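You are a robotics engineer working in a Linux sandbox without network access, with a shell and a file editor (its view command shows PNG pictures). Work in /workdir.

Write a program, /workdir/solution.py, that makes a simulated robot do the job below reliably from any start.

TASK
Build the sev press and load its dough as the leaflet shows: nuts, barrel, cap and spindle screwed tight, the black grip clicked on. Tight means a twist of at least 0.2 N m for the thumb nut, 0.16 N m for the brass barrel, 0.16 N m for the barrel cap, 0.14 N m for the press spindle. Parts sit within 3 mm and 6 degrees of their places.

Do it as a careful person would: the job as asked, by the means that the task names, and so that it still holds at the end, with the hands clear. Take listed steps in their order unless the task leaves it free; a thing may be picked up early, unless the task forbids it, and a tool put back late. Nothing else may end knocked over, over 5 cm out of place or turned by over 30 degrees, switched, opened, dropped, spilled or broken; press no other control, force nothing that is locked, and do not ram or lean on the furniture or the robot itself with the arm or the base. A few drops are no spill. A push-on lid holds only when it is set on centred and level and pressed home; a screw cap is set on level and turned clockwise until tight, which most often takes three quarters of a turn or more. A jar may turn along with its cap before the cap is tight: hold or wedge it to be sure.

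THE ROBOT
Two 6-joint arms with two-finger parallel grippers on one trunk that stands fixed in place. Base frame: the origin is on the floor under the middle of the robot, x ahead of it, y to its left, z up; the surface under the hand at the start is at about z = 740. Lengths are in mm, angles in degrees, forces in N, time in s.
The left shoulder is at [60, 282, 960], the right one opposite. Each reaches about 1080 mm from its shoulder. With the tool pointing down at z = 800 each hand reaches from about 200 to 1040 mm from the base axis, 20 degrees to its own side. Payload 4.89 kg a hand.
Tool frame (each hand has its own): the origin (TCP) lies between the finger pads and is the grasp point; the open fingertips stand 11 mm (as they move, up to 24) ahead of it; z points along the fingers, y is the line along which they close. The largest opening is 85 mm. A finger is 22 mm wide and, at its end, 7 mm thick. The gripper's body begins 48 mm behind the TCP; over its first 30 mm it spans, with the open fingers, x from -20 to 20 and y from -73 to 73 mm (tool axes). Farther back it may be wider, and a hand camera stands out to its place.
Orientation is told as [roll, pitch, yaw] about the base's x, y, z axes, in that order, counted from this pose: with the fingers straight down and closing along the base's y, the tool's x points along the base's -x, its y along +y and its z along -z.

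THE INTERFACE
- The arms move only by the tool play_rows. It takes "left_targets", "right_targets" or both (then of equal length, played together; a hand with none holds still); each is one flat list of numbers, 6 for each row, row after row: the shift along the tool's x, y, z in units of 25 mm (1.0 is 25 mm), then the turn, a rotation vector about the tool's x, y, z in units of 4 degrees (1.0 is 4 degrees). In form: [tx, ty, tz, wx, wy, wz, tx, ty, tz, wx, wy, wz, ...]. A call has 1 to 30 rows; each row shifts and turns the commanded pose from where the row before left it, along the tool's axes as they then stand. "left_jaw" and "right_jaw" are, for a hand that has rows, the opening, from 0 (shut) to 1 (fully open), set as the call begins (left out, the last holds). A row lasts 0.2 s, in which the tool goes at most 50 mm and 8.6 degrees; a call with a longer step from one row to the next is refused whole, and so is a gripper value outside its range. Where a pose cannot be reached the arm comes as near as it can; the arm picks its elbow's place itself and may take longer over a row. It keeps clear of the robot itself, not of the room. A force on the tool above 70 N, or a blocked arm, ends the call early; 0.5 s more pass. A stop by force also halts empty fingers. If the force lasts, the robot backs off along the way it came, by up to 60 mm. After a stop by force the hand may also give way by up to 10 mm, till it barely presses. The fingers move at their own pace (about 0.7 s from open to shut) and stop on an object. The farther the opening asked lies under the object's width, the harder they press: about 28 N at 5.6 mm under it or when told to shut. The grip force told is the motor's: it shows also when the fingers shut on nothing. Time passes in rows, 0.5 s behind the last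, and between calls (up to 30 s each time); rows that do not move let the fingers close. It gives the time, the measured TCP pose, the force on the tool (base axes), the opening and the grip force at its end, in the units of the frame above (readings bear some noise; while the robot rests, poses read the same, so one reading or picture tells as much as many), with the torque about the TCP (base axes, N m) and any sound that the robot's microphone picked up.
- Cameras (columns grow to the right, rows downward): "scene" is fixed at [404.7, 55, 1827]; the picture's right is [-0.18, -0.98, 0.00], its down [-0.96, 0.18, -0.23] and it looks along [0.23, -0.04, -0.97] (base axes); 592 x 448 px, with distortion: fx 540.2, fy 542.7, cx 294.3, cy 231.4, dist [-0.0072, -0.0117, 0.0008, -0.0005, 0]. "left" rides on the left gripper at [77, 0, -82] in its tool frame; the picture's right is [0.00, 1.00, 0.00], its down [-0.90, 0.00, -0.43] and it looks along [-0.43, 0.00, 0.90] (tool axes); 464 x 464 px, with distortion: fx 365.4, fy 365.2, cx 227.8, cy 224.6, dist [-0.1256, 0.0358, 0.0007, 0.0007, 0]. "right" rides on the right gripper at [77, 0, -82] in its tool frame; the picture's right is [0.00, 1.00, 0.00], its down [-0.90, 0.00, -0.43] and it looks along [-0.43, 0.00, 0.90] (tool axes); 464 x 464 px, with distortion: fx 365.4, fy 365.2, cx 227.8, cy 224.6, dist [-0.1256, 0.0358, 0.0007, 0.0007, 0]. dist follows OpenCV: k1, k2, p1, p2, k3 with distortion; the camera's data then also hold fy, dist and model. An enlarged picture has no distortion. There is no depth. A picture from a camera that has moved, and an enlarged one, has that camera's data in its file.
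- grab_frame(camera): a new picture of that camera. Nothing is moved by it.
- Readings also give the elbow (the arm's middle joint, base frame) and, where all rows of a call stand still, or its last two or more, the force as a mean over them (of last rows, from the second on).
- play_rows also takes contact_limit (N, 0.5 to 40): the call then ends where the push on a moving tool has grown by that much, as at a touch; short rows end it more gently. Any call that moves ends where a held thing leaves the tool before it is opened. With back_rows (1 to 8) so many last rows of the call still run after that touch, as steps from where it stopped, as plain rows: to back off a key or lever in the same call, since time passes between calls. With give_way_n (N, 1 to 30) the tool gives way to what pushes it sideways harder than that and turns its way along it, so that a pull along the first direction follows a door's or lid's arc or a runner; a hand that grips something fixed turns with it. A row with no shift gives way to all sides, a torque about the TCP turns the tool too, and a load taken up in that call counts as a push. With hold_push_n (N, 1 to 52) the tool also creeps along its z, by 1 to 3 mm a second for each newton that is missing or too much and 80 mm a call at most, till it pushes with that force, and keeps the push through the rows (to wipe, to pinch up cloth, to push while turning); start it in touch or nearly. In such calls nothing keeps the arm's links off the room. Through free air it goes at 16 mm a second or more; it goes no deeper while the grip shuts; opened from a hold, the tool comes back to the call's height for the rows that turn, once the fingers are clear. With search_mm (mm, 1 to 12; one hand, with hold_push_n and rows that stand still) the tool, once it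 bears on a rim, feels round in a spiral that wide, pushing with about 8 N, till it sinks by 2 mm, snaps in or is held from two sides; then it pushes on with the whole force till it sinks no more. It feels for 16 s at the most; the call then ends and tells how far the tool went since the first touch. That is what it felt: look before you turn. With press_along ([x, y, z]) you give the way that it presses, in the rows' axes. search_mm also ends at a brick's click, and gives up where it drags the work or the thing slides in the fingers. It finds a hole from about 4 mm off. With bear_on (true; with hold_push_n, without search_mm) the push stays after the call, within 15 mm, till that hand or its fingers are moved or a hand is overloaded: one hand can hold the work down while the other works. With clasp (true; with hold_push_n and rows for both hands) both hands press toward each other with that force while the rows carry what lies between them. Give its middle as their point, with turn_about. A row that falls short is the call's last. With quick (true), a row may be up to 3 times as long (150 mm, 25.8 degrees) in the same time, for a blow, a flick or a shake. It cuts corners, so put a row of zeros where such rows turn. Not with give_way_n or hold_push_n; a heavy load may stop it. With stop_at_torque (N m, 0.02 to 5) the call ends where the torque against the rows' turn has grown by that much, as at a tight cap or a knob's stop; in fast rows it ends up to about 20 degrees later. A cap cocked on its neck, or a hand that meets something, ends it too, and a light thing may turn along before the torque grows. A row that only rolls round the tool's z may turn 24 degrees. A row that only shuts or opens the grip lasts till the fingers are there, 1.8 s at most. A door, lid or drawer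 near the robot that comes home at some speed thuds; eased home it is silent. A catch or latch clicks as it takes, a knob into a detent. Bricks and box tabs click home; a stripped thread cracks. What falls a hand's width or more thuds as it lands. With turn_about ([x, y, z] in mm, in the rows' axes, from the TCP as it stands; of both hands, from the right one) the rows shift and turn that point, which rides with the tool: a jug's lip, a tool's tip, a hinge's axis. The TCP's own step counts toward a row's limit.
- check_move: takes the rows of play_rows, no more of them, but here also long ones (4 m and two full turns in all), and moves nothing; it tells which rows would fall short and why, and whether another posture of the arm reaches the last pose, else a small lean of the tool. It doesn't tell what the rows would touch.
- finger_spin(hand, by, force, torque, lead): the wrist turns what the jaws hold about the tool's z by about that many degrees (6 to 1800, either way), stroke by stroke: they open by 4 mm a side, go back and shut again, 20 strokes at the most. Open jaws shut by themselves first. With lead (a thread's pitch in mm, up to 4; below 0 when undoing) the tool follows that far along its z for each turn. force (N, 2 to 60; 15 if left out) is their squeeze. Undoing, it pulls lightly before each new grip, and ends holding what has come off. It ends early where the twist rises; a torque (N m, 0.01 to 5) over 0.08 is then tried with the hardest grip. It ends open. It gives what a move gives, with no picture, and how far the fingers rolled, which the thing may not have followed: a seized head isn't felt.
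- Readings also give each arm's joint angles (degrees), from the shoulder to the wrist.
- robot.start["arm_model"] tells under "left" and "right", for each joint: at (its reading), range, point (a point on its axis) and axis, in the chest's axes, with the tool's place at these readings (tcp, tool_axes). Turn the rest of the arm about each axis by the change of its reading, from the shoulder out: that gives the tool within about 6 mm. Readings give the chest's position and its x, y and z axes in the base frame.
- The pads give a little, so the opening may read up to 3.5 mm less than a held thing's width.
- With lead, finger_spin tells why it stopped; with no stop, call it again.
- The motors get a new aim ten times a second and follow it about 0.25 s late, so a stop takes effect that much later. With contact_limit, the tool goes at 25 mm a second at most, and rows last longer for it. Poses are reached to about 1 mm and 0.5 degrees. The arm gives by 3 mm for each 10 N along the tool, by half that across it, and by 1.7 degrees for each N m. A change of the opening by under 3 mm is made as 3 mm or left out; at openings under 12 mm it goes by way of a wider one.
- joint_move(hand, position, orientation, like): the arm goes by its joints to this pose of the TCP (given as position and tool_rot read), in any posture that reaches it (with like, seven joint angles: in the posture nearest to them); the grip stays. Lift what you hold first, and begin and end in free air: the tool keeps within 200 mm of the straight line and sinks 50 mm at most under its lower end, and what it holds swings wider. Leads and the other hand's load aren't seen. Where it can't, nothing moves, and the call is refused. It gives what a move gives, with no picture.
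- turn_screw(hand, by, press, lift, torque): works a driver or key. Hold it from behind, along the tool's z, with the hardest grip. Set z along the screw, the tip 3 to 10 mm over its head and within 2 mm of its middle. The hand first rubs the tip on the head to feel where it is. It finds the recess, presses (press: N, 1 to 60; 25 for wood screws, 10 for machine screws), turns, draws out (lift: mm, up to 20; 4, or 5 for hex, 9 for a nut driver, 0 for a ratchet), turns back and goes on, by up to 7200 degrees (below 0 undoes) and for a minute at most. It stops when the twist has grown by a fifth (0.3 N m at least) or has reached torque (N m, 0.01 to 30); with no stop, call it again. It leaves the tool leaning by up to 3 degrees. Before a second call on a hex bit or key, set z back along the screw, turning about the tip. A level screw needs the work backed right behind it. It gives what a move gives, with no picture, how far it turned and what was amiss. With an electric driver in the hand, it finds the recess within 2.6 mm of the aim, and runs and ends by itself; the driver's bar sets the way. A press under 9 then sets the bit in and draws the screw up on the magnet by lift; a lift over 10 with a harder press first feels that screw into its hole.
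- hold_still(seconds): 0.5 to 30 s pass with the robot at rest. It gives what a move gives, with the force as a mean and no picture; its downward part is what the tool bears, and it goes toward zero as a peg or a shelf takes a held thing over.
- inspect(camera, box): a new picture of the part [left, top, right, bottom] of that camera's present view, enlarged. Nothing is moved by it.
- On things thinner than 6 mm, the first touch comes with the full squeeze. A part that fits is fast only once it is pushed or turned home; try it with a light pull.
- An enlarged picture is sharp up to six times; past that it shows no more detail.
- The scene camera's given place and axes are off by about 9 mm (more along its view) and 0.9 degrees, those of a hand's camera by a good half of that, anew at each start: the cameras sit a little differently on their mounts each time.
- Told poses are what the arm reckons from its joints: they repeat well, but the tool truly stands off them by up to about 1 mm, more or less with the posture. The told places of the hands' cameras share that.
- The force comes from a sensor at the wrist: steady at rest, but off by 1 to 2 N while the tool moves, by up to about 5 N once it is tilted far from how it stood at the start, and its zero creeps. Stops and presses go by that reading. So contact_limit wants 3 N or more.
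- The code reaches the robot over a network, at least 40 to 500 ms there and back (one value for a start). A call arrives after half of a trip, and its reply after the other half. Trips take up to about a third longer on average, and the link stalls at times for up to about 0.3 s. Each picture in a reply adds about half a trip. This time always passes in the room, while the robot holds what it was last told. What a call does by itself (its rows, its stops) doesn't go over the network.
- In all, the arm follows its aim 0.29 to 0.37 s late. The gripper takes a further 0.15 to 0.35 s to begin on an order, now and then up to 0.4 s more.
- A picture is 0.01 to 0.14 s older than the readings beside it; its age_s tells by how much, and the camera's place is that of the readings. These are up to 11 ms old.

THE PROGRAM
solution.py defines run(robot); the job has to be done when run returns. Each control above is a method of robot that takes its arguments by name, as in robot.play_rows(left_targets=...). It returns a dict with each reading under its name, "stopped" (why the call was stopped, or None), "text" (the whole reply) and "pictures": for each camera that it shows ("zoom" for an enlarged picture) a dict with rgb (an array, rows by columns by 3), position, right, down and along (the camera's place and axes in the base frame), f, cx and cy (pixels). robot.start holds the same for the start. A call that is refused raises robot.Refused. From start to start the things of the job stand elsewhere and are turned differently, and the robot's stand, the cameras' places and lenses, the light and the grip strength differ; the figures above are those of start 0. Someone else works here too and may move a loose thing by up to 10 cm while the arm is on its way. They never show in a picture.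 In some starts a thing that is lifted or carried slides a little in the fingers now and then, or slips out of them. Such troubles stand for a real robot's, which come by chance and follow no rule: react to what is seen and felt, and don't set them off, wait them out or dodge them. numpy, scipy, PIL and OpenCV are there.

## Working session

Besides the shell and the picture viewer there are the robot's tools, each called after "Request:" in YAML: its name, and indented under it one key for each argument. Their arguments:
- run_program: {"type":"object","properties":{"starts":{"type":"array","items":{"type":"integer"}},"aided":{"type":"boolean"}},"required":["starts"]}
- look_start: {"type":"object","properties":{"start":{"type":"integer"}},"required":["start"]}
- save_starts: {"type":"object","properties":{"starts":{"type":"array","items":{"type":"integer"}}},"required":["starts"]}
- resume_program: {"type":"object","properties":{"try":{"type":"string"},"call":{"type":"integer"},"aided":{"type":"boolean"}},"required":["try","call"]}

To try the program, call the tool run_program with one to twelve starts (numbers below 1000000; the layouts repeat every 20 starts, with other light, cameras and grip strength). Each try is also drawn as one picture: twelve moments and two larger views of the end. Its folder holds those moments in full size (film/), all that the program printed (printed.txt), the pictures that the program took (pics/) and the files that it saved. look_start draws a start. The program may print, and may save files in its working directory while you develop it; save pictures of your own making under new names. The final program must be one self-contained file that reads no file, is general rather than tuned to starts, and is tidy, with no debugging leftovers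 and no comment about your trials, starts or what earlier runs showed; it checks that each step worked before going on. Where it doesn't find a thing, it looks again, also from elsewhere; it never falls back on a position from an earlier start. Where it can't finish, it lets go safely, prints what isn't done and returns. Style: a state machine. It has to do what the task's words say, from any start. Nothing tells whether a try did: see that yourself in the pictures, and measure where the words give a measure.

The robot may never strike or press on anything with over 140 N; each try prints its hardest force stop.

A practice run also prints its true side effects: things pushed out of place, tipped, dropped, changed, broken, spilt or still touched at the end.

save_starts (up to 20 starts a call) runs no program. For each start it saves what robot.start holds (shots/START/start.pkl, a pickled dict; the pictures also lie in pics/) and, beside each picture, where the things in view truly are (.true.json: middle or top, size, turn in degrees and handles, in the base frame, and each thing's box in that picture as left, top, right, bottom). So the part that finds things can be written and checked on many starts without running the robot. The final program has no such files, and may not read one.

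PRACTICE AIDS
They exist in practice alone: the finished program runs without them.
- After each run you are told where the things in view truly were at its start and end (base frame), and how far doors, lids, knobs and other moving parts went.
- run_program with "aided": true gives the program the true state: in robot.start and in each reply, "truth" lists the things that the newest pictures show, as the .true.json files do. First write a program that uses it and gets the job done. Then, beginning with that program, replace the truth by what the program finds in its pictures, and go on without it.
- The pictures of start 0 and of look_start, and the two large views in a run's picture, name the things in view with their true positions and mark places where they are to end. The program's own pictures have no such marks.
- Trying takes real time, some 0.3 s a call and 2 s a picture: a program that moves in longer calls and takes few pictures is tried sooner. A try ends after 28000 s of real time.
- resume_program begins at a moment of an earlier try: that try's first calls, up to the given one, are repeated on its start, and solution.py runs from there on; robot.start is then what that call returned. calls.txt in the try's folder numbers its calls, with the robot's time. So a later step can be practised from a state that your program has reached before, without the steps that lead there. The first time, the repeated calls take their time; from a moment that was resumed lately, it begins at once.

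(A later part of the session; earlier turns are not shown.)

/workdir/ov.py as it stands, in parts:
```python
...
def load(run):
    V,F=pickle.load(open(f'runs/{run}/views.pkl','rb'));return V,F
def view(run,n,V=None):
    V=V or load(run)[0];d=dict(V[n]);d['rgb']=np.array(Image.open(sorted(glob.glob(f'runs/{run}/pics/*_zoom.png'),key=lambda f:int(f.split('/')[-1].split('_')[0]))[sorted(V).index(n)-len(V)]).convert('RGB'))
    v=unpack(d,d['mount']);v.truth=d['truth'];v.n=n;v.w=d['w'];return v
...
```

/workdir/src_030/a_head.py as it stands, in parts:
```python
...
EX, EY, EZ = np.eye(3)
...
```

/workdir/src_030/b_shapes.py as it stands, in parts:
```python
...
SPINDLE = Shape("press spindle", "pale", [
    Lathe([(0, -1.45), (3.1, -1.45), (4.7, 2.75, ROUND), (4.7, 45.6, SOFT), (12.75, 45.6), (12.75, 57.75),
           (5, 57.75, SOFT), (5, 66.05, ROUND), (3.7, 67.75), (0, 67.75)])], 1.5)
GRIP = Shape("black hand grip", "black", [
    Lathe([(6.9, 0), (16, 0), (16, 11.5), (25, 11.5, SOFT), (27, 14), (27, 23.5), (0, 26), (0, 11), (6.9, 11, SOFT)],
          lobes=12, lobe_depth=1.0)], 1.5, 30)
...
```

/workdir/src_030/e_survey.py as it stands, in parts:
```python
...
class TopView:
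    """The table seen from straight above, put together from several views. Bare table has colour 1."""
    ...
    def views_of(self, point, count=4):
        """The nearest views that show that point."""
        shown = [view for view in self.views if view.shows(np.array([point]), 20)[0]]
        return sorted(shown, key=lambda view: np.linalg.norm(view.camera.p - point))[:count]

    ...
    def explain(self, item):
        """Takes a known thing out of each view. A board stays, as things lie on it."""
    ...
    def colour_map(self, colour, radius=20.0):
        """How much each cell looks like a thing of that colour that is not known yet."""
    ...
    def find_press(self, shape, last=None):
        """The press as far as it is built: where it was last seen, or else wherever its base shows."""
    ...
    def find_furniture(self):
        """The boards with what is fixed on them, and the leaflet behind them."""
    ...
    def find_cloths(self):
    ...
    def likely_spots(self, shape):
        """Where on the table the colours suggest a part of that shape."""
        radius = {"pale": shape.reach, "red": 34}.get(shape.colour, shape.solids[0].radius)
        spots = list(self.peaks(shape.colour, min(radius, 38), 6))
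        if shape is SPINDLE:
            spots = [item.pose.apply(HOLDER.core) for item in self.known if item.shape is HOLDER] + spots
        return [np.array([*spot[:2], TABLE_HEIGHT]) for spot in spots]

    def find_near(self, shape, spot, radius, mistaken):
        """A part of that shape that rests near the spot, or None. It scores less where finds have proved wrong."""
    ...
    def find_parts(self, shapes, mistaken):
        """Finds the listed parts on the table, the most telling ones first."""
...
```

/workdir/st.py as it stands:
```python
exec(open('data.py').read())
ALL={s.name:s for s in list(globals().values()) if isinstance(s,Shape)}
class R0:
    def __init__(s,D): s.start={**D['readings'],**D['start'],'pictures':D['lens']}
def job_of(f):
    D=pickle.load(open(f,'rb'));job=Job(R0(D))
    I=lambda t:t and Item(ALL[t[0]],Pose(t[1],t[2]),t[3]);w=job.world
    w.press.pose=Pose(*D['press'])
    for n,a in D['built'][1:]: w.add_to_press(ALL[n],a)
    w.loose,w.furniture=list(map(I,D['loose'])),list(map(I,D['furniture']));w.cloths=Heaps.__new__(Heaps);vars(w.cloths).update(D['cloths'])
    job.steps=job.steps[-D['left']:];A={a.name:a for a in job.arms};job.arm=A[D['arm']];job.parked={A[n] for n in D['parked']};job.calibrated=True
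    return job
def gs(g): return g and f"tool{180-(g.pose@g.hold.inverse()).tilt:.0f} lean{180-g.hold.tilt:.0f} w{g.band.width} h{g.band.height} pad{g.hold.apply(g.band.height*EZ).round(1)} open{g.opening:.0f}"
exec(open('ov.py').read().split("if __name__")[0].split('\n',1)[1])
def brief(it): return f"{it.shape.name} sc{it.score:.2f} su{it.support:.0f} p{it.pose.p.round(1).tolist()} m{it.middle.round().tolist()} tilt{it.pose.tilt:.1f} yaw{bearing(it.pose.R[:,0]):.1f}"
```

```bash
cd /workdir && cat ov.py; cat exp/debug.py; sed -n 700,815p runs/030_start160/log.txt | cut -c1-200
```

```text
exec(open('data.py').read())
def load(run):
    V,F=pickle.load(open(f'runs/{run}/views.pkl','rb'));return V,F
def view(run,n,V=None):
    V=V or load(run)[0];d=dict(V[n]);d['rgb']=np.array(Image.open(sorted(glob.glob(f'runs/{run}/pics/*_zoom.png'),key=lambda f:int(f.split('/')[-1].split('_')[0]))[sorted(V).index(n)-len(V)]).convert('RGB'))
    v=unpack(d,d['mount']);v.truth=d['truth'];v.n=n;v.w=d['w'];return v
def press_of(f):
    w=World();w.press.pose=Pose(*f[8]) 
    for n,a in f[7][1:]: w.add_to_press(SHAPES[n],a)
    return w
def item_of(f):
    return Item(press_of(f).press.shape if f[3]=='press' else SHAPES[f[3]],Pose(f[4],f[5]),f[6])
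def tag(im,t): cv2.putText(im,t,(4,14),0,.45,(255,255,0),1,cv2.LINE_AA);return im
if __name__=='__main__' and __import__('sys').argv[0]=='ov.py':
    import sys
    ims=[]
    for a in sys.argv[2:]:
        run,ns=a.split(':');V,F=load(run)
        for n in map(int,ns.split(',')):
            v=view(run,n,V);fs=[f for f in F if n in f[2] and f[3]!='press' or f[2][0]==n]
            for f in fs[-2:] or [None]:
                im=overlay(v,[item_of(f)] if f else [],1,press_of(f).fitted if f and f[0]=='check' else ())
                ims.append(tag(im,f'{run[4:]} {n} '+(f'{f[0]}.{f[1]} {f[6]:.2f}' if f else '')))
    grid(ims,int(sys.argv[1]),'v/a.png')


# ---- development only
import pickle,time,traceback
RESUME=None
World.add_to_press=lambda s,shape,at:s.set_built(s.built+[(shape,at)])
class Spy:
    def __init__(s,robot):
        s.robot,s.start,s.Refused,s.n,s.t,s.T=robot,robot.start,robot.Refused,0,0,{}
        s.f=open('log.txt','w',buffering=1)
    def log(s,*a): print(*a,file=s.f)
    def __getattr__(s,name):
        def call(**k):
            try: r=getattr(s.robot,name)(**k)
            except s.Refused as e: s.log('   REFUSED',name,e);raise
            s.n+=1;s.t=r.get('t',s.t)
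            if name=='play_rows':
                for h in('left','right'):
                    if h+'_targets' in k:
                        o={a:b for a,b in k.items() if 'targets' not in a and a not in('turn_about','press_along')}
                        o=' '.join(f"{a.split('_')[0] if 'jaw' not in a else 'jaw'}={b*85 if 'jaw' in a else b:.3g}" for a,b in o.items())
                        s.log(f"   {s.n} t{s.t} {h[0]} n{len(k[h+'_targets'])//6} {o} p{r[h+'_position']} r{r[h+'_tool_rot']} F{r[h+'_ft_force']} T{r[h+'_ft_torque']} w{r[h+'_gripper_width']} g{r[h+'_gripper_force']}",('STOP '+r['stopped'][:110]) if r['stopped'] else '',r.get('heard',''),r['text'][:260].replace('\n',' ') if 'search_mm' in k else '')
            if name=='finger_spin': s.log(f'   {s.n} t{s.t} spin',k,r['text'].replace('\n',' ')[:900])
            for t in r.get('truth') or []: s.T[t['name'],tuple(t['centre'])]=t
            if name=='inspect': s.last=r.get('truth')
            return r
        return call
def brief(it): return f"{it.shape.name} sc{it.score:.2f} su{it.support:.0f} p{it.pose.p.round(1).tolist()} tilt{it.pose.tilt:.1f} yaw{bearing(it.pose.R[:,0]):.1f}"
VIEWS={};FITS=[]
def patch(spy,job):
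    G=globals();depth=[0]
    vi=View.__init__
    def init(self,picture,arm):
        vi(self,picture,arm);self.n=spy.n
        VIEWS[spy.n]=dict(p=self.told.p,R=self.told.R,f=self.f,c=self.centre+.5,h=arm.name,tp=self.tool.p,tR=self.tool.R,w=arm.opening,mount=arm.mount.copy(),truth=spy.last)
    View.__init__=init
    def spyfit(name):
        f=G[name]
        def g(*a,**k):
            import sys
            who=sys._getframe(1).f_code.co_name;depth[0]+=1
            try: r=f(*a,**k)
            finally: depth[0]-=1
            if depth[0]==0 and hasattr(Job,who) or name=='calibrate':
                it=r[1] if name=='calibrate' else r;vs=a[0] if name=='calibrate' else a[1]
                tr=[t for t in (VIEWS[vs[-1].n]['truth'] or []) if it.shape.name.split()[-1] in t['name'] and np.linalg.norm(it.middle-t['centre'])<40]
                spy.log(f'  > {who}.{name} v{[v.n for v in vs]}',brief(it),*[f"TRUE {t['centre']} tilt{t['tilt']} z{t['foot_top_z']}" for t in tr])
                FITS.append((who,name,[v.n for v in vs],it.shape.name,it.pose.p,it.pose.R,it.score,[(sh.name,at) for sh,at in job.world.built],(job.world.press.pose.p,job.world.press.pose.R)))
            return r
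        G[name]=g
    for n in('fit','best_fit','recognise','calibrate'): spyfit(n)
    pg=G['plan_grasp']
    def plan(world,arm,item,*a):
        g=pg(world,arm,item,*a)
        spy.log('  > grasp',g and f"tool{180-(g.pose@g.hold.inverse()).tilt:.0f} lean{180-g.hold.tilt:.0f} {g.band} pad{g.hold.apply(g.band.height*EZ).round(1)} open{g.opening:.0f}");return g
    G['plan_grasp']=plan
    def wrapstate(name):
        f=getattr(Job,name)
        def g(self,*a):
            spy.log(f"# {name} {self.step.shape.name if self.steps else ''} call{spy.n} t{spy.t}")
            if name in('locate','fit_part') and self.visits[getattr(self,name)]==1:
                pickle.dump(dump(self,name),open(f'state{spy.n}.pkl','wb'))
            try: return f(self,*a)
            except Setback as e: spy.log('  SETBACK',e);raise
            finally:
                if name=='survey': spy.log('  found',*['\n    '+brief(i) for i in self.world.loose+self.world.furniture])
        g.__name__=name;setattr(Job,name,g)
    for n in 'survey locate pick set_down fit_part start_thread screw click try_grip check next_step look_back recover finish give_up'.split():
        if hasattr(Job,n): wrapstate(n)
ALL={s.name:s for s in globals().values() if isinstance(s,Shape)}
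def dump(job,state):
    w=job.world;I=lambda i:i and (i.shape.name,i.pose.p,i.pose.R,i.score)
    return dict(state=state,built=[(s.name,a) for s,a in w.built],press=(w.press.pose.p,w.press.pose.R),loose=[I(i) for i in w.loose],furniture=[I(i) for i in w.furniture],
      cloths=vars(w.cloths),left=len(job.steps),arm=job.arm.name,parked=[a.name for a in job.parked],mounts=[a.mount for a in job.arms],load=I(job.arm.load),
      start={k:job.robot.start[k] for k in('arm_model','chest position')},lens={a.name:{**a.lens,'rgb':np.zeros((464,464,0))} for a in job.arms},readings={k:v for k,v in job.arm.readings.items() if k!='pictures'})
def run(robot):
    spy=Spy(robot);state=None
    if RESUME:
        D=pickle.load(open(RESUME,'rb'));spy.n=int(RESUME.split('state')[-1][:-4])
        spy.start={**D['readings'],**robot.start,**D['start'],'pictures':D['lens']}
    job=Job(spy);patch(spy,job)
    if 'faults' in globals() and not RESUME: faults(spy,job)
    if RESUME:
        I=lambda t:t and Item(ALL[t[0]],Pose(t[1],t[2]),t[3]);w=job.world
        w.press.pose=Pose(*D['press'])
        for n,a in D['built'][1:]: w.add_to_press(ALL[n],a)
        w.loose,w.furniture=list(map(I,D['loose'])),list(map(I,D['furniture']));w.cloths=Heaps.__new__(Heaps);vars(w.cloths).update(D['cloths'])
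        job.steps=job.steps[-D['left']:];A={a.name:a for a in job.arms};job.arm=A[D['arm']];job.parked={A[n] for n in D['parked']};job.calibrated=True
        for a,m in zip(job.arms,D['mounts']): a.mount=m
        job.arm.load=I(D['load']);state=getattr(job,D['state'])
    try: job.run(state) if state else job.run()
    except Exception: print(traceback.format_exc(limit=-3));spy.log(traceback.format_exc())
    finally: pickle.dump((VIEWS,FITS),open('views.pkl','wb'));print('time',spy.t,'calls',spy.n)
   533 t933.4 r n1 jaw=12 p[743.4, 34.7, 941.3] r[0.2, 0.4, -37.5] F[-0.1, -0.2, -0.5] T[0.05, 0.01, -0.02] w12.0 g0.1   
# survey white piston call533 t933.4
   534 t937.6 r n13 jaw=85 p[450.7, -480.2, 1069.7] r[0.1, -0.3, 0.2] F[-0.3, 0.7, -0.7] T[-0.07, -0.03, -0.04] w84.9 g0.2   
   535 t939.7 l n7  p[427.5, 170.0, 1075.0] r[0.3, 11.7, 0.0] F[0.3, 0.5, -0.4] T[-0.06, 0.07, 0.03] w84.9 g0.0   
   535 t939.7 r n7  p[428.2, -330.5, 1074.7] r[-0.1, 11.9, -0.4] F[-1.0, -0.3, -1.1] T[0.1, -0.09, -0.02] w84.9 g0.0   
   538 t941.6 l n3  p[539.6, 170.5, 1073.8] r[-0.3, 12.3, -0.1] F[0.7, 0.3, -0.5] T[-0.06, 0.11, 0.03] w84.9 g0.0   
   538 t941.6 r n3  p[538.6, -329.0, 1074.0] r[-0.1, 12.4, 0.1] F[-0.7, -0.6, -1.1] T[0.13, -0.05, -0.03] w84.9 g0.2   
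   541 t944.1 l n3  p[658.3, 169.6, 1075.0] r[0.1, 12.1, -0.1] F[0.8, 0.2, -0.2] T[-0.03, 0.13, 0.02] w84.9 g0.0   
   541 t944.1 r n3  p[657.3, -330.0, 1075.0] r[0.2, 12.0, 0.2] F[-0.1, 0.2, 0.1] T[0.04, -0.02, -0.01] w84.9 g0.0   
   544 t947.0 l n3  p[787.7, 171.0, 1075.6] r[-0.2, 11.8, 0.3] F[0.4, 0.5, -0.1] T[-0.08, 0.05, 0.03] w84.9 g0.0   
   544 t947.0 r n3  p[790.0, -330.2, 1074.6] r[-0.2, 11.7, 0.1] F[-1.0, 0.3, -2.0] T[0.02, -0.07, 0.01] w84.9 g0.0   
   547 t949.7 l n6  p[789.6, 429.9, 1075.0] r[0.1, 12.1, 0.0] F[0.1, 0.6, -0.5] T[-0.09, 0.01, 0.02] w84.9 g0.1   
   547 t949.7 r n6  p[749.3, -69.3, 1075.7] r[0.0, 11.9, -0.4] F[-0.5, 0.3, -1.1] T[0.03, -0.04, 0.01] w84.9 g0.0   
   550 t952.2 l n3  p[659.7, 430.3, 1074.4] r[0.1, 12.1, 0.0] F[0.2, 0.2, 0.4] T[-0.04, 0.04, 0.01] w84.9 g0.0   
   550 t952.2 r n3  p[658.7, -70.0, 1074.8] r[0.0, 12.0, 0.1] F[-0.2, 0.0, -1.2] T[0.07, 0.01, -0.01] w84.9 g0.0   
   553 t953.9 l n3  p[538.8, 430.1, 1074.3] r[0.0, 11.9, -0.1] F[-0.1, 0.2, -0.7] T[-0.03, -0.02, 0.03] w84.9 g0.0   
   553 t953.9 r n3  p[538.6, -70.7, 1075.1] r[0.0, 11.9, 0.1] F[-1.1, -0.1, -1.0] T[0.11, -0.13, -0.02] w84.9 g0.1   
   556 t955.5 l n3  p[428.2, 430.7, 1074.1] r[0.0, 11.9, -0.1] F[0.8, 0.5, 0.1] T[-0.05, 0.08, 0.03] w84.9 g0.0   
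   556 t955.5 r n3  p[428.8, -69.6, 1075.1] r[0.1, 12.0, 0.1] F[-0.6, 0.3, -1.5] T[0.02, -0.01, 0.0] w84.9 g0.0   
  found 
    barrel cap sc0.74 su315 p[639.1, -215.3, 750.0] tilt0.9 yaw0.0 
    black hand grip sc0.71 su309 p[627.5, -290.9, 749.3] tilt1.4 yaw23.1 
    white piston sc0.35 su41 p[844.1, -124.0, 754.6] tilt45.9 yaw-0.0 
    press spindle sc0.37 su42 p[805.9, -152.6, 745.8] tilt68.8 yaw-18.1 
    white piston sc0.62 su156 p[743.4, 34.1, 843.7] tilt1.2 yaw-0.1 
    board sc0.84 su439 p[729.4, 294.3, 739.7] tilt0.1 yaw0.1 
    board sc0.85 su366 p[728.8, -235.3, 739.9] tilt0.0 yaw-0.1 
    cradle rails sc1.00 su0 p[729.4, 294.3, 739.7] tilt0.1 yaw0.1 
    spindle holder sc1.00 su0 p[728.8, -235.3, 739.9] tilt0.0 yaw-0.1 
    leaflet sc1.00 su0 p[881.1, 39.5, 739.8] tilt30.0 yaw4.0 
    wall sc1.00 su0 p[1072.1, 29.5, 739.8] tilt0.0 yaw0.0
# locate white piston call558 t955.5
   559 t987.0 l n2 jaw=85 p[449.2, 479.5, 1071.4] r[-0.2, 0.3, 0.0] F[0.7, -0.7, 0.1] T[0.07, 0.09, 0.01] w84.9 g0.0   
   560 t990.2 r n8 jaw=85 p[743.2, 33.3, 960.7] r[0.1, 0.1, 54.0] F[-0.6, 0.5, -0.5] T[-0.04, -0.08, -0.02] w84.9 g0.0   
   562 t992.3 r n6 jaw=85 p[742.6, 33.9, 959.5] r[0.2, 0.1, 174.6] F[-0.1, 0.8, 0.3] T[-0.09, -0.03, -0.02] w84.9 g0.1   
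  > locate.recognise v[561, 563] white piston sc0.84 su160 p[743.4, 35.1, 843.5] tilt0.2 yaw-0.1 TRUE [744.0, 35.0, 854.0] tilt0 z[843.0, 865.0]
# next_step white piston call563 t992.3
# locate barrel cap call563 t992.3
   564 t996.3 r n9 jaw=85 p[638.2, -214.2, 864.7] r[-0.1, -0.3, 66.7] F[-1.3, 0.1, 0.0] T[0.02, -0.16, -0.02] w84.9 g0.1   
   566 t998.4 r n6 jaw=85 p[638.9, -214.9, 864.7] r[-0.2, 0.1, -53.2] F[-0.8, 0.4, 0.3] T[-0.03, -0.11, -0.02] w84.9 g0.0   
  > locate.recognise v[565, 567] barrel cap sc0.82 su189 p[639.0, -214.9, 749.7] tilt0.1 yaw-0.0 TRUE [640.0, -215.0, 759.0] tilt0 z[749.0, 769.0]
# pick barrel cap call567 t998.4
  > grasp tool0 lean0 Band(width=58, height=7, depth=5) pad[ 0.   0.  14.2] open72
   568 t1000.4 r n2 jaw=72 p[639.7, -215.4, 806.4] r[0.0, -0.1, -60.1] F[-0.7, 0.5, -0.4] T[-0.05, -0.09, -0.01] w72.0 g0.1   
  > pick.fit v[565, 567, 569] barrel cap sc0.83 su285 p[639.1, -214.8, 749.7] tilt0.1 yaw-15.1 TRUE [640.0, -215.0, 759.0] tilt0 z[749.0, 769.0]
  > pick.fit v[569] barrel cap sc0.76 su96 p[639.2, -214.7, 749.7] tilt0.1 yaw-15.1 TRUE [640.0, -215.0, 759.0] tilt0 z[749.0, 769.0]
   570 t1004.4 r n11 contact=4 p[638.7, -214.8, 769.6] r[-0.1, 0.0, -60.1] F[-0.9, -0.2, -0.4] T[0.05, -0.12, 0.0] w72.0 g0.1   
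   571 t1005.3 r n1  p[638.6, -214.8, 770.6] r[-0.1, 0.0, -60.1] F[-0.7, -0.1, -0.3] T[0.03, -0.09, -0.02] w72.0 g0.1   
   572 t1007.2 r n1 jaw=0 p[638.9, -215.2, 770.6] r[-0.1, 0.0, -59.8] F[-0.9, 0.8, -0.6] T[-0.06, -0.12, -0.01] w58.0 g24.0   
   573 t1008.8 r n4  p[639.3, -214.7, 798.5] r[-0.1, 0.0, -59.8] F[-0.2, 0.5, -1.7] T[-0.05, 0.0, -0.03] w58.0 g24.1   
# fit_part barrel cap call573 t1008.8
   574 t1012.0 r n12  p[742.7, 35.1, 932.2] r[0.2, -0.1, -37.6] F[-0.4, 0.5, -1.1] T[-0.05, -0.05, -0.01] w58.0 g23.8   
  > see_load.fit v[575] barrel cap sc0.73 su90 p[742.3, 34.8, 911.2] tilt0.4 yaw7.4 TRUE [743.0, 35.0, 921.0] tilt0 z[911.0, 931.0]
  > see_load.best_fit v[575] barrel cap sc0.73 su90 p[742.1, 34.9, 911.4] tilt0.1 yaw6.8 TRUE [743.0, 35.0, 921.0] tilt0 z[911.0, 931.0]
  > see_press.best_fit v[576, 575] press sc0.69 su464 p[742.8, 35.8, 740.3] tilt0.1 yaw7.6 TRUE [744.0, 36.0, 774.0] tilt0 z[740.0, 808.0]
  > see_seat.fit v[575] brass barrel sc0.68 su76 p[743.0, 35.3, 803.3] tilt0.0 yaw7.6 TRUE [744.0, 35.0, 835.0] tilt0 z[803.0, 868.0]
   577 t1015.1 r n3  p[744.2, 35.3, 896.2] r[-0.1, 0.4, -37.6] F[-0.6, -0.2, -1.2] T[0.06, -0.07, -0.02] w58.0 g23.3   
   578 t1016.0 r n1  p[743.9, 35.7, 895.7] r[-0.2, -0.1, -37.6] F[-0.2, 1.0, -1.7] T[-0.12, -0.02, -0.01] w58.0 g23.6   
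   579 t1017.8 r n5 contact=4 p[743.6, 35.3, 888.2] r[-0.1, 0.4, -37.6] F[-0.3, 0.5, -2.2] T[0.0, -0.15, -0.02] w58.0 g23.7 STOP stopped in row 5 (right hand): the force on the tool changed by as much
# start_thread barrel cap call579 t1017.8
   580 t1021.1 r n13 hold=3.5 p[744.3, 35.2, 887.6] r[-0.1, 0.4, -127.3] F[2.6, 2.5, 1.2] T[0.01, -0.04, 0.03] w58.0 g23.4   
   581 t1023.4 r n12 contact=6 p[744.3, 35.2, 887.6] r[-0.1, 0.4, -127.3] F[2.9, 2.8, -0.3] T[0.02, -0.05, 0.02] w58.0 g23.5 STOP stopped in row 9 (right hand): the force on the tool changed by as muc
   582 t1024.8 r n1 jaw=68 p[743.3, 34.7, 887.5] r[-0.1, 0.4, -127.3] F[-1.0, 0.4, -0.1] T[-0.02, -0.13, -0.03] w68.3 g0.1   
# screw barrel cap call582 t1024.8
   583 t1028.3 r n14  p[743.3, 35.5, 888.2] r[0.2, -0.4, -172.6] F[-0.8, -0.2, 0.1] T[0.06, -0.11, -0.03] w68.3 g0.0   
   584 t1030.2 r n1 jaw=0 p[743.0, 35.1, 888.1] r[0.3, -0.4, -172.6] F[-1.0, 0.2, -0.1] T[-0.01, -0.11, -0.01] w58.0 g24.1   
   585 t1034.4 r n14 hold=3 stop=0.18 p[743.1, 34.4, 885.7] r[0.1, -0.4, -138.8] F[0.8, -0.7, 2.6] T[-0.2, -0.24, 0.01] w58.0 g23.6   
   586 t1035.7 r n1 jaw=68 p[742.5, 35.1, 885.0] r[-0.4, -0.4, -138.8] F[-0.3, 0.8, -0.5] T[-0.08, -0.04, -0.02] w68.3 g0.0   
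   587 t1039.4 r n15  p[743.4, 35.5, 885.3] r[0.4, 0.1, -172.7] F[-1.2, 0.4, 0.5] T[-0.03, -0.16, -0.02] w68.3 g0.0   
   588 t1041.4 r n1 jaw=0 p[743.6, 35.1, 885.4] r[0.4, 0.2, -172.8] F[-1.0, -0.1, 0.8] T[0.03, -0.14, -0.02] w56.8 g23.5   
   589 t1046.2 r n22 hold=3 stop=0.18 p[743.8, 34.7, 883.2] r[0.1, -0.1, -103.7] F[0.1, 0.1, 1.0] T[-0.02, -0.12, -0.23] w56.8 g23.6 STOP stopped in row 19 (right hand): the torque grew by the amount 
   590 t1047.1 r n1  p[743.8, 34.7, 883.2] r[0.1, -0.1, -109.7] F[0.0, 0.5, -0.2] T[-0.07, -0.01, 0.26] w56.8 g24.0   
   591 t1048.4 r n1 jaw=68 p[743.8, 34.7, 883.2] r[0.1, -0.1, -110.2] F[-0.2, 0.7, -0.2] T[-0.06, -0.02, -0.02] w68.3 g0.0   
   592 t1049.7 r n3  p[743.8, 34.8, 918.5] r[0.1, -0.1, -110.2] F[-0.3, 0.8, -0.5] T[-0.09, -0.03, -0.03] w68.3 g0.0   
# check barrel cap call592 t1049.7
   593 t1051.3 r n1 jaw=85 p[743.3, 35.6, 951.3] r[0.1, -0.1, -110.2] F[-0.4, 0.2, 0.3] T[0.0, -0.04, -0.02] w85.1 g0.1   
  > see_press.best_fit v[595] press sc0.67 su229 p[742.9, 35.8, 740.3] tilt0.1 yaw7.7 TRUE [744.0, 36.0, 774.0] tilt0 z[740.0, 808.0]
  > see_seated.best_fit v[594] barrel cap sc0.76 su92 p[743.3, 35.3, 862.0] tilt0.3 yaw7.7 TRUE [744.0, 35.0, 871.0] tilt0 z[861.0, 881.0]
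# next_step barrel cap call595 t1051.3
# locate press spindle call595 t1051.3
   596 t1054.4 r n7 jaw=85 p[837.2, -158.0, 862.9] r[0.2, 0.2, -50.5] F[-0.9, 0.4, 0.3] T[-0.03, -0.12, -0.02] w85.1 g0.0   
   598 t1056.5 r n6 jaw=85 p[836.7, -157.1, 862.9] r[-0.1, 0.0, 69.3] F[-0.4, 0.6, -0.1] T[-0.06, -0.05, -0.02] w85.1 g0.0   
  > locate.recognise v[597, 599] press spindle sc0.29 su12 p[819.0, -156.5, 739.7] tilt75.6 yaw25.7 TRUE [857.0, -136.0, 760.0] tilt79 z[738.0, 781.0]
  SETBACK it is not where it was seen
# recover press spindle call599 t1056.5
   600 t1059.7 r n1 jaw=85 p[836.7, -157.1, 863.0] r[-0.1, 0.0, 69.0] F[-0.3, 0.6, 0.0] T[-0.05, -0.04, -0.01] w85.1 g0.0   
   601 t1062.7 r n11 contact=10 p[836.5, -157.0, 898.2] r[-0.1, 0.0, 69.0] F[-1.2, 0.1, -0.1] T[0.01, -0.17, -0.02] w85.1 g0.1   
# survey press spindle call601 t1062.7
   602 t1065.8 r n12 jaw=85 p[451.4, -480.9, 1071.0] r[-0.2, -0.1, 0.1] F[-0.5, 0.5, 0.2] T[-0.03, -0.05, -0.03] w85.1 g0.0   
   603 t1068.0 l n7  p[428.0, 170.4, 1074.3] r[0.3, 11.8, 0.1] F[0.4, -0.2, -0.3] T[0.01, 0.08, 0.02] w84.9 g0.1   
   603 t1068.0 r n7  p[428.1, -330.3, 1075.8] r[0.0, 12.1, 0.3] F[-0.1, -0.1, -0.1] T[0.07, -0.02, -0.01] w85.1 g0.1   
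   606 t1070.5 l n3  p[537.5, 169.7, 1074.7] r[-0.3, 12.2, 0.1] F[0.8, 0.0, 0.0] T[0.0, 0.12, 0.01] w84.9 g0.0   
   606 t1070.5 r n3  p[538.1, -330.4, 1074.3] r[0.0, 12.0, -0.2] F[-0.4, 0.3, -1.0] T[0.03, -0.03, -0.01] w85.1 g0.1   
   609 t1072.1 l n3  p[659.0, 169.5, 1074.6] r[0.1, 12.1, 0.1] F[0.4, -0.1, -0.8] T[-0.01, 0.07, 0.0] w84.9 g0.0   
   609 t1072.1 r n3  p[658.5, -329.9, 1074.9] r[0.0, 12.1, -0.2] F[-0.9, 0.3, -1.1] T[0.02, -0.09, -0.01] w85.1 g0.1   
   612 t1073.9 l n3  p[788.3, 169.7, 1074.5] r[0.1, 11.9, -0.3] F[1.4, -0.6, -0.4] T[0.09, 0.18, 0.02] w84.9 g0.0   
   612 t1073.9 r n3  p[788.1, -329.7, 1074.0] r[-0.1, 12.1, 0.3] F[0.0, -0.2, -0.3] T[0.08, -0.02, -0.01] w85.1 g0.1   
   615 t1077.0 l n6  p[787.1, 430.1, 1074.3] r[0.0, 12.0, 0.1] F[0.5, 0.0, -0.2] T[0.01, 0.08, 0.01] w84.9 g0.1   
   615 t1077.0 r n6  p[750.4, -70.1, 1076.3] r[0.3, 11.9, -0.1] F[-1.0, 0.1, -0.9] T[0.04, -0.11, -0.01] w85.1 g0.0   
   618 t1079.5 l n3  p[659.8, 430.0, 1074.6] r[0.0, 12.0, 0.1] F[1.0, -0.3, -0.2] T[0.04, 0.15, 0.02] w84.9 g0.0   
   618 t1079.5 r n3  p[658.4, -70.1, 1074.3] r[-0.1, 12.0, -0.2] F[-0.7, 0.3, -1.1] T[0.03, -0.06, 0.0] w85.1 g0.1   
   621 t1082.0 l n3  p[539.1, 430.2, 1075.0] r[0.0, 12.0, 0.1] F[0.7, -0.1, -0.4] T[-0.01, 0.11, 0.01] w84.9 g0.1   
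   621 t1082.0 r n3  p[538.5, -70.8, 1074.6] r[-0.1, 12.1, 0.2] F[0.0, 0.1, -1.5] T[0.07, 0.03, -0.02] w85.1 g0.1   
   624 t1083.8 l n3  p[428.0, 430.3, 1074.8] r[0.0, 11.9, 0.1] F[0.7, -0.3, 0.2] T[0.05, 0.09, 0.01] w84.9 g0.0   
   624 t1083.8 r n3  p[427.9, -69.5, 1075.1] r[-0.1, 12.0, 0.3] F[0.5, 0.0, -0.3] T[0.06, 0.08, -0.02] w85.1 g0.1   
  found 
    black hand grip sc0.72 su316 p[627.5, -290.7, 749.1] tilt1.4 yaw23.3 
    press spindle sc0.42 su97 p[870.7, -70.6, 764.9] tilt84.1 yaw-152.2 
    press spindle sc0.41 su40 p[708.6, 36.4, 760.3] tilt81.9 yaw31.5 
    board sc0.84 su439 p[729.6, 294.3, 739.8] tilt0.1 yaw0.1 
    board sc0.85 su369 p[728.8, -235.1, 739.9] tilt0.0 yaw-0.1 
    cradle rails sc1.00 su0 p[729.6, 294.3, 739.8] tilt0.1 yaw0.1 
    spindle holder sc1.00 su0 p[728.8, -235.1, 739.9] tilt0.0 yaw-0.1 
    leaflet sc1.00 su0 p[881.2, 39.6, 739.8] tilt30.0 yaw4.0 
    wall sc1.00 su0 p[1072.2, 29.6, 739.8] tilt0.0 yaw0.0
# locate press spindle call626 t1083.8
```

```bash
cd /workdir && cat src/g_calib.py; cat src/c_vision.py; cat data.py
```

```text
# ---------------------------------------------------------------- taking the first pictures

def survey_views(arms, attempt):
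    """Pictures of the whole table, both hands going side by side. Each attempt looks from other places."""
    aside, height, yaw = ((0, 430, 0), (-45, 370, 20), (45, 370, -20))[attempt % 3]
    views, R, rows = [], tool_rotation(yaw, 12), (370, 480, 600, 730)
    for x, y in [(x, 170) for x in rows] + [(x, 430) for x in rows[::-1]]:
        goals = {}
        for arm in arms:
            eye = np.array([x, y + aside - 500 * (arm.side < 0), TABLE_HEIGHT + height])
            poses = [Pose(eye - R @ CAMERA_AT - back * EX, R) for back in range(0, 200, 10)]
            goals[arm] = next((pose for pose in poses if arm.posture(pose).margin > 5), arm.pose)
        move_together(goals)
        views += [arm.look() for arm in arms]
    return views


def calibration_views(world, arm):
    """Pictures of the base from several sides, slants and distances."""
    middle = world.press.middle
    poses = world.viewpoints(arm, middle, 135, (100, 0, -100))
    outward = bearing(middle - arm.column)
    for aside, pitch, distance in ((-40, -22, 230), (25, 16, 300)):
        for back in (0, 30, 60, 90):
            R = tool_rotation(outward + aside, pitch)
            pose = Pose(middle - back * heading(outward) - R @ (CAMERA_AT + distance * CAMERA_LOOKS), R)
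            clearance = world.clearance(arm, [pose], FULL_OPENING, floor=OVER_ALL_PARTS)
            if arm.posture(pose).margin > 8 and clearance >= FREE_AIR:
                poses.append(pose)
                break
    views = []
    for pose in poses:
        world.travel(arm, pose, FULL_OPENING)
        views.append(arm.look(middle, 105))
    return views


def calibrate(views, guess):
    """Finds how the camera sits on its hand. Returns that offset and the base as this hand sees it."""
    guesses = [guess @ Pose(height * EZ, turn(EZ, yaw)) for yaw in (-2, 2) for height in range(-15, 16, 3)]
    seen = [best_fit(BASE, [view], guesses, shift_grid(26, 0, 1.0), 1.2, 2, leeway=(20, 20, 20, 1, 1, 30))
            for view in views]
    weights = np.repeat([item.score ** 2 for item in seen], 3)[:, None]
    system = np.vstack([np.c_[np.eye(3), -view.told.R] for view in views]) * weights
    prior = np.diag([0, 0, 0.1, 0.02, 0.02, 0.02])
    places = np.concatenate([item.pose.p - guess.p for item in seen]) * weights[:, 0]
    solved = np.linalg.lstsq(np.vstack([system, prior]), np.r_[places, np.zeros(6)], rcond=None)[0]
    R = turn(EZ, bearing(max(seen, key=lambda item: item.score).pose.R[:, 0]))

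    def fit_both(pose, mount, spreads):
        prior = Pose([*pose.p[:2], TABLE_HEIGHT], turn(EZ, bearing(pose.R[:, 0])))
        return mount, fit(BASE, views, pose, spreads + (0.7, 0.5, 0.4, 0.3, 0.3), prior, (20, 20, 1.0, 0.2, 0.2, 30),
                          mount=mount)

    mount, base = max((fit_both(Pose(guess.p + solved[:3], R), np.r_[solved[3:], np.zeros(3)], spreads)
                       for spreads in ((3, 2, 1.5, 1), (1.5, 1.5, 1, 1), (1, 1, 0.7, 0.7))),
                      key=lambda result: result[1].score)
    for view in views:
        view.camera = view.told.nudged(mount)
    guesses = [base.pose @ Pose(R=turn(EZ, yaw)) for yaw in range(-60, 60)]  # only the faint studs tell the yaw
    return fit_both(search(BARE_STUDS, views, guesses, np.zeros((1, 3)), 0.7)[0][1], mount, (1, 0.7))

# ---------------------------------------------------------------- pictures

def edge_tensor(image, shown=...):
    """For each pixel, the edge's strength (0 to 1), and that times the cosine and sine of twice its angle."""
    gx, gy = cv2.Sobel(image, -1, 1, 0) / 8, cv2.Sobel(image, -1, 0, 1) / 8
    energy = (gx * gx + gy * gy).sum(2)
    floor = (0.006 + 2.5 * math.sqrt(np.median(energy[shown]))) ** 2
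    return np.array([energy, (gx * gx - gy * gy).sum(2), 2 * (gx * gy).sum(2)]) / (energy + floor)


class View:
    """An undistorted picture of a hand camera, with the hand's pose and opening."""

    def __init__(self, picture, arm):
        axes = Rotation.from_matrix(np.c_[picture["right"], picture["down"], picture["along"]])
        self.told = Pose(picture["position"], axes.as_matrix())
        self.camera = self.told.nudged(arm.mount)
        self.hand, self.tool, self.fingers = arm.name, arm.pose, finger_blocks(arm.opening)
        self.f, self.centre = picture["f"], np.array([picture["cx"], picture["cy"]]) - 0.5
        self.rgb = np.asarray(picture["rgb"])
        self.size = np.array(self.rgb.shape[1::-1])
        self.image = cv2.GaussianBlur(np.sqrt(self.rgb.astype(np.float32) / 255), (0, 0), 0.8)
        grain = np.median(np.linalg.norm(self.image[:, 2:] - self.image[:, :-2], axis=2)) / 2
        self.faint = 0.004 + 2 * grain
        self.edge_maps = {}

    def project(self, points):
        seen = self.camera.local(points)
        return self.f * seen[..., :2] / np.maximum(seen[..., 2:], 1) + self.centre

    def scale(self, point):
        """Pixels to the millimetre at that point."""
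        return self.f / max(self.camera.local(point)[2], 1)

    def shows(self, points, margin=4):
        pixels = self.project(points)
        shown = (pixels > margin).all(1) & (pixels < self.size - 1 - margin).all(1)
        local, eye = self.tool.local(points), self.tool.local(self.camera.p)
        for finger in self.fingers:
            shown &= ~finger.hides(local, eye)
        return shown

    def mottling(self, point, radius):
        """How much the brightness varies from millimetre to millimetre round the point, as a share of its mean."""
        scale = self.scale(point)
        patch = cv2.getRectSubPix(self.image.sum(2), (round(2 * radius * scale),) * 2, self.project(point).tolist())
        fine, coarse = (cv2.GaussianBlur(patch, (0, 0), blur * scale) for blur in (0.3, 2.0))
        return np.std(fine - coarse) / patch.mean()

    def outline(self, shape, pose, occluders=(), coarseness=1.0):
        """The visible outline: its points on the thing, their pixels and their normals."""
        points, tangents = shape.outline(pose.local(self.camera.p), coarseness)
        world = pose.apply(points)
        shown = self.shows(world)
        for item in occluders:
            shown &= ~item.hides(world, self.camera.p)
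        pixels = self.project(world[shown])
        along = self.project(pose.apply(points + 0.1 * tangents)[shown]) - pixels
        normals = along[:, ::-1] * [1, -1] / np.maximum(np.linalg.norm(along, axis=1), 1e-9)[:, None]
        return points[shown], pixels, normals

    def nearest_edges(self, pixels, normals, spread):
        """Along each normal, the offset and the strength (0 to 1) of the likeliest edge."""
        reach = int(min(40, 2.5 * spread + 3))
        steps = np.arange(-reach, reach + 1.0)
        profile = 0
        for aside in (-2, 0, 2):
            line = (pixels + aside * normals[:, ::-1] * [1, -1])[:, None] + normals[:, None] * steps[:, None]
            profile = profile + cv2.remap(self.image, line.astype(np.float32), None, cv2.INTER_LINEAR,
                                          borderMode=cv2.BORDER_REPLICATE)
        slope = np.linalg.norm(profile[:, 2:] - profile[:, :-2], axis=2) / 6
        before, here, after, steps = slope[:, :-2], slope[:, 1:-1], slope[:, 2:], steps[2:-2]
        strength = ((here >= before) & (here > after)) * here ** 2 / (here ** 2 + self.faint ** 2)
        merit = strength * (here + 1e-9) ** 0.25 * np.exp(-0.5 * (steps / spread) ** 2)
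        best = np.arange(len(pixels)), merit.argmax(1)
        bend = np.minimum(before[best] - 2 * here[best] + after[best], -1e-9)
        fraction = np.clip(0.5 * (before[best] - after[best]) / bend, -0.5, 0.5)
        return steps[best[1]] + fraction, strength[best]

    def edge_map(self, shrink, border):
        """For eight directions of the normal, how much each pixel looks like such an edge, in hundredths."""
        if shrink not in self.edge_maps:
            small = cv2.resize(self.image, None, fx=1 / shrink, fy=1 / shrink, interpolation=cv2.INTER_AREA)
            _, cosine, sine = edge_tensor(small)
            maps = [np.maximum(cosine * math.cos(a) + sine * math.sin(a), -0.3) for a in np.arange(8) * math.pi / 4]
            self.edge_maps[shrink] = np.round([100 * cv2.GaussianBlur(m, (0, 0), 0.7) for m in maps]).astype(np.int8)
        return np.pad(self.edge_maps[shrink], ((0, 0), (border, border + 1), (border, border + 1)))

    def shift_scores(self, shape, pose, reach, cell, occluders=()):
        """How well the outline meets edges when shifted in the picture by up to reach (mm)."""
        scale = self.scale(pose.p)
        shrink = max(1, round(scale * cell))
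        border = math.ceil(reach * scale / shrink) + 1
        _, pixels, normals = self.outline(shape, pose, occluders, 1.7)
        direction = np.round(np.arctan2(normals[:, 1], normals[:, 0]) * 8 / math.pi).astype(int) % 8
        column, row = np.round((pixels + 0.5) / shrink - 0.5).astype(int).T
        windows = sliding_window_view(self.edge_map(shrink, border), (2 * border + 1,) * 2, axis=(1, 2))
        return windows[direction, row, column].sum(0, np.int32) / 100, len(pixels), shrink


def search(shape, views, guesses, shifts, cell=1.0, occluders=()):
    """For each guessed pose, the best of the given shifts. Returns (score, pose), best first."""
    results = []
    reach = np.linalg.norm(shifts, axis=1).max()
    for guess in guesses:
        middle = guess.apply(shape.middle)
        total, count = 0, 10
        for view in views:
            scores, points, shrink = view.shift_scores(shape, guess, reach, cell, occluders)
            moved = (view.project(middle + shifts) - view.project(middle)) / shrink + len(scores) // 2
            column, row = np.clip(np.round(moved).astype(int), 0, len(scores) - 1).T
            total, count = total + scores[row, column], count + points
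        best = int(np.argmax(total))
        results.append((total[best] / count, guess.moved(shifts[best])))
    return sorted(results, key=lambda result: -result[0])


def shift_grid(across, up, step):
    ticks = np.arange(-int(across / step), int(across / step) + 1) * step
    heights = np.arange(-int(up / step / 1.5), int(up / step / 1.5) + 1) * step * 1.5
    grid = np.stack(np.meshgrid(ticks, ticks, heights), -1).reshape(-1, 3)
    return grid[np.hypot(grid[:, 0], grid[:, 1]) <= across]


FREE = (20, 20, 20, 30, 30, 30)


def fit(shape, views, pose, spreads=(1.5, 1.0, 0.7, 0.5, 0.3, 0.3), prior=None, leeway=FREE, frame=None,
        occluders=(), mount=None):
    """Draws the outline onto the edges in the views and returns the fitted item.

    leeway says how far (mm, degrees) the thing may be from the prior pose, in the given frame or else in its
    own. With mount, the camera's offset on its hand is fitted too and updated in place. Each view may shift
    a little by itself, as the arm stands slightly off its told pose.
    """
    prior = prior or pose
    size = 12 + 2 * len(views)
    slack = np.zeros((len(views), 2))
    weights = np.diag(1 / np.r_[leeway[:3], np.radians(leeway[3:]), [5] * 3, [0.009] * 3,
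                                [0.3 if len(views) > 1 else 1e-3] * (size - 12)])
    if frame:
        there = frame.inverse() @ prior
        lever = np.cross(there.p, there.R.T).T
        weights[:6, :6] = weights[:6, :6] @ np.block([[there.R, lever], [0 * lever, there.R]])
    stiffness = weights.T @ weights
    for spread in spreads:
        normal, pull = stiffness.copy(), np.zeros(size)
        matched, count = np.zeros(4), np.zeros(4)  # for edges that face each of four ways
        for k, view in enumerate(views):
            if mount is not None:
                view.camera = view.told.nudged(mount)
            points, pixels, normals = view.outline(shape, pose, occluders)
            if len(points) == 0:
                continue
            scale = view.scale(pose.p)
            offset, strength = view.nearest_edges(pixels - slack[k] * scale, normals, max(1.0, spread * scale))
            weight = strength / (1 + (offset / max(1.0, 0.8 * spread * scale)) ** 2) ** 2
            seen = view.camera.local(pose.apply(points))
            rate = np.c_[normals, -(normals * seen[:, :2]).sum(1) / seen[:, 2]] * (view.f / seen[:, 2:])
            own = rate @ view.camera.R.T @ pose.R
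            jacobian = np.zeros((len(points), size))
            jacobian[:, :6] = np.c_[own, np.cross(points, own)]
            if mount is not None:
                jacobian[:, 6:12] = -np.c_[rate, np.cross(seen, rate)]
            jacobian[:, 12 + 2 * k:14 + 2 * k] = -rate[:, :2]
            noise = max(1.0, 0.3 * scale) ** 2
            normal += jacobian.T @ (jacobian * weight[:, None]) / noise
            pull += jacobian.T @ (weight * offset) / noise
            facing = np.arctan2(normals[:, 1], normals[:, 0]) - math.radians(bearing(view.camera.R[:, 0]))
            share = np.cos(facing[:, None] - np.arange(4) * math.pi / 4) ** 4 / 1.5
            matched += (strength * np.exp(-0.5 * (offset / max(0.8, 0.35 * scale)) ** 2)) @ share
            count += share.sum(0)
        away = prior.inverse() @ pose
        pull -= stiffness @ np.r_[away.p, np.radians(rotvec(away.R)), np.zeros(6) if mount is None else mount,
                                  slack.ravel()]
        step = np.linalg.solve(normal, pull)
        pose = pose.nudged(step[:6])
        slack += step[12:].reshape(-1, 2)
        if mount is not None:
            mount += step[6:12]
    shares = matched / (count + 6)
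    return Item(shape, pose, (shares.mean() + shares.min()) / 2, (matched - 0.35 * count).sum())


def best_fit(shape, views, guesses, shifts, cell=1.0, keep=4, occluders=(), **options):
    """Searches round the guesses, fits the best few and returns the best of those."""
    starts = search(shape, views, guesses, shifts, cell, occluders)[:keep]
    return max((fit(shape, views, pose, occluders=occluders, **options) for _, pose in starts),
               key=lambda item: item.support)
exec(open('dev.py').read())
def unpack(d,mount=None):
    a=FakeArm(dict(h=d['h'],p=d['tp'],R=d['tR']),mount,d['w'])
    return View(dict(rgb=d['rgb'],position=d['p'],right=d['R'][:,0],down=d['R'][:,1],along=d['R'][:,2],f=d['f'],cx=d['c'][0],cy=d['c'][1]),a)
def data(s):
    return pickle.load(open(sorted(glob.glob(f'runs/*_start{s}/data.pkl'))[-1],'rb'))
def true_base(s):
    b=[t for t in truth(s) if t['name']=='press base'][0]
    return Pose([*b['centre'][:2],740],turn(EZ,b['yaw']))
LAYOUTS=[0,1,2,3,6,10,12,13,14,15,16,18]
LOOSE=[DISH,SLEEVE,SLEEVE,SLEEVE,CRADLE,NUT,NUT,NUT,DIE,BARREL,DOUGH,PISTON,CAP,SPINDLE,GRIP]
def mounts(s):
    f=f'v/mount{s}.pkl'
    if not os.path.exists(f):
        D=data(s);pickle.dump({h:calibrate([unpack(d) for d in D['cal',h]],true_base(s))[0] for h in('left','right')},open(f,'wb'))
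    return pickle.load(open(f,'rb'))
def survey(s):
    M=mounts(s);return [unpack(d,M[d['h']]) for d in data(s)['survey']]
def true_middle(t):
    c=np.array(t['centre'])
    return c-turn(EZ,t['yaw'])@[0,15,0] if 'cradle' in t['name'] else c
def report(s,parts):
    out=[]
    for t in truth(s):
        sh=NAMES.get(t['name'])
        if sh in(None,BASE): continue
        c=[p for p in parts if p.shape is sh]
        if not c: out.append(f'{sh.name} MISSING');continue
        p=min(c,key=lambda p:np.linalg.norm(p.middle-true_middle(t)));e=np.linalg.norm(p.middle-true_middle(t))
        dt=min(abs(p.pose.tilt-t['tilt']),abs(180-p.pose.tilt-t['tilt']) if sh in(SLEEVE,DOUGH,PISTON) else 999)
        out.append(f"{sh.name.split()[-1]} {p.score*100:.0f}"+(f"[e{e:.0f} t{p.pose.tilt:.0f}/{t['tilt']}]" if e>5 or dt>8 else ''))
    print('   ',' '.join(out))
SHAPES={s.name:s for s in list(NAMES.values())+[BOARD,HOLDER,RAILS,LEAFLET]}
def found(s): return [Item(SHAPES[n],Pose(p,R),sc) for n,p,R,sc in pickle.load(open(f'v/found{s}.pkl','rb'))]
```

```bash
cd /workdir && grep -n "^# survey" runs/030_start160/log.txt; cat > t45.py <<'EOF'
exec(open('st.py').read())
import sys,time
run='030_start160';V,F=load(run)
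job=job_of(f'runs/{run}/state595.pkl');w=job.world
def survey_at(call):
    ns=[n for n in sorted(V) if n>call][:16]
    return [view(run,n,V) for n in ns]
ims=[]
for call in map(int,sys.argv[1:]):
    views=survey_at(call);top=TopView(views)
    w.press=top.find_press(w.press.shape,w.press.pose);fur=top.find_furniture()
    for it in w.fitted+fur: top.explain(it)
    top.find_cloths()
    g=top.find_parts([GRIP],[])
    print(call,[v.n for v in views][::15])
    for sp in top.likely_spots(SPINDLE):
        t=time.time();it=top.find_near(SPINDLE,sp,8+0.5*SPINDLE.reach,[])
        print('  ',sp.round().tolist(),[v.n for v in top.views_of(sp+12*EZ)],it and brief(it),round(time.time()-t,1))
    m=top.colour_map('pale',SPINDLE.reach)
    ims.append(cv2.cvtColor(np.clip(m*400,0,255).astype(np.uint8),cv2.COLOR_GRAY2RGB))
    ims.append(cv2.cvtColor(np.clip(top.light*150,0,255).astype(np.uint8),cv2.COLOR_GRAY2RGB))
Image.fromarray(np.vstack([np.hstack(ims[k:k+2]) for k in range(0,len(ims),2)])).save('v/a.png')
print(SPINDLE.reach,SPINDLE.colour)
EOF
python t45.py 533 601 633
```

```text
1:# survey catch dish call0 t0
105:# survey leg sleeve call83 t132.4
177:# survey leg sleeve call132 t217.0
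276:# survey cradle call204 t340.5
375:# survey thumb nut call275 t464.5
701:# survey white piston call533 t933.4
787:# survey press spindle call601 t1062.7
824:# survey press spindle call633 t1132.8
861:# survey press spindle call665 t1200.3
898:# survey press spindle call697 t1270.3
935:# survey press spindle call729 t1339.9
972:# survey press spindle call761 t1407.5
1105:# survey black hand grip call871 t1634.7
1141:# survey black hand grip call903 t1714.2
533 [536, 558]
   [819.0, -145.0, 740.0] [549, 546, 552, 555] press spindle sc0.37 su42 p[805.9, -152.6, 745.8] m[837.0, -158.0, 758.0] tilt68.8 yaw-18.1 1.8
   [854.0, -108.0, 740.0] [549, 552, 546, 555] press spindle sc0.37 su54 p[856.1, -163.9, 746.2] m[852.0, -133.0, 759.0] tilt67.4 yaw116.3 1.8
   [610.0, -352.0, 740.0] [543, 540, 546, 537] None 1.5
   [834.0, -358.0, 740.0] [546, 543, 540] press spindle sc0.30 su14 p[861.2, -313.5, 744.6] m[859.0, -347.0, 747.0] tilt85.9 yaw-120.5 0.8
   [858.0, -190.0, 740.0] [546, 549, 552, 543] press spindle sc0.38 su94 p[866.9, -196.5, 752.2] m[866.0, -163.0, 755.0] tilt84.9 yaw33.8 1.1
   [608.0, 168.0, 740.0] [542, 545, 539, 536] press spindle sc0.32 su-4 p[599.6, 217.0, 749.0] m[600.0, 183.0, 751.0] tilt87.5 yaw-17.8 1.1
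   [822.0, 176.0, 740.0] [545, 542, 548, 549] None 1.2
601 [604, 626]
   [819.0, -145.0, 740.0] [617, 614, 620, 623] press spindle sc0.40 su62 p[806.1, -152.4, 745.1] m[837.0, -158.0, 758.0] tilt67.9 yaw-17.7 1.1
   [854.0, -108.0, 740.0] [617, 620, 614, 623] press spindle sc0.42 su97 p[870.7, -70.6, 764.9] m[868.0, -104.0, 768.0] tilt84.1 yaw-152.2 1.1
   [610.0, -352.0, 740.0] [611, 614, 608, 605] None 1.1
   [834.0, -358.0, 740.0] [614, 611, 608] None 0.8
   [858.0, -188.0, 740.0] [614, 617, 620, 611] press spindle sc0.39 su86 p[864.5, -196.6, 756.2] m[865.0, -163.0, 757.0] tilt88.8 yaw92.4 1.1
   [608.0, 168.0, 740.0] [610, 613, 607, 604] None 1.1
   [822.0, 174.0, 740.0] [613, 610, 616, 617] None 1.1
633 [636, 658]
   [819.0, -145.0, 740.0] [649, 652, 643, 655] press spindle sc0.40 su53 p[807.5, -155.2, 749.0] m[840.0, -156.0, 759.0] tilt72.2 yaw-0.2 1.1
   [848.0, -108.0, 740.0] [649, 652, 643, 655] press spindle sc0.44 su85 p[880.5, -72.1, 754.5] m[869.0, -104.0, 753.0] tilt92.9 yaw70.4 1.1
   [608.0, -350.0, 740.0] [643, 640, 646, 637] press spindle sc0.32 su1 p[599.3, -312.5, 749.6] m[599.0, -346.0, 749.0] tilt90.3 yaw90.0 1.1
   [836.0, 162.0, 740.0] [645, 642, 639, 652] None 2.4
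   [606.0, 166.0, 740.0] [642, 645, 639, 636] None 1.1
   [834.0, -358.0, 740.0] [646, 643, 640] press spindle sc0.30 su20 p[818.0, -312.7, 750.5] m[818.0, -347.0, 750.0] tilt90.5 yaw90.5 0.8
   [618.0, -110.0, 740.0] [652, 649, 655, 658] None 1.1
35.46076176564739 pale
```

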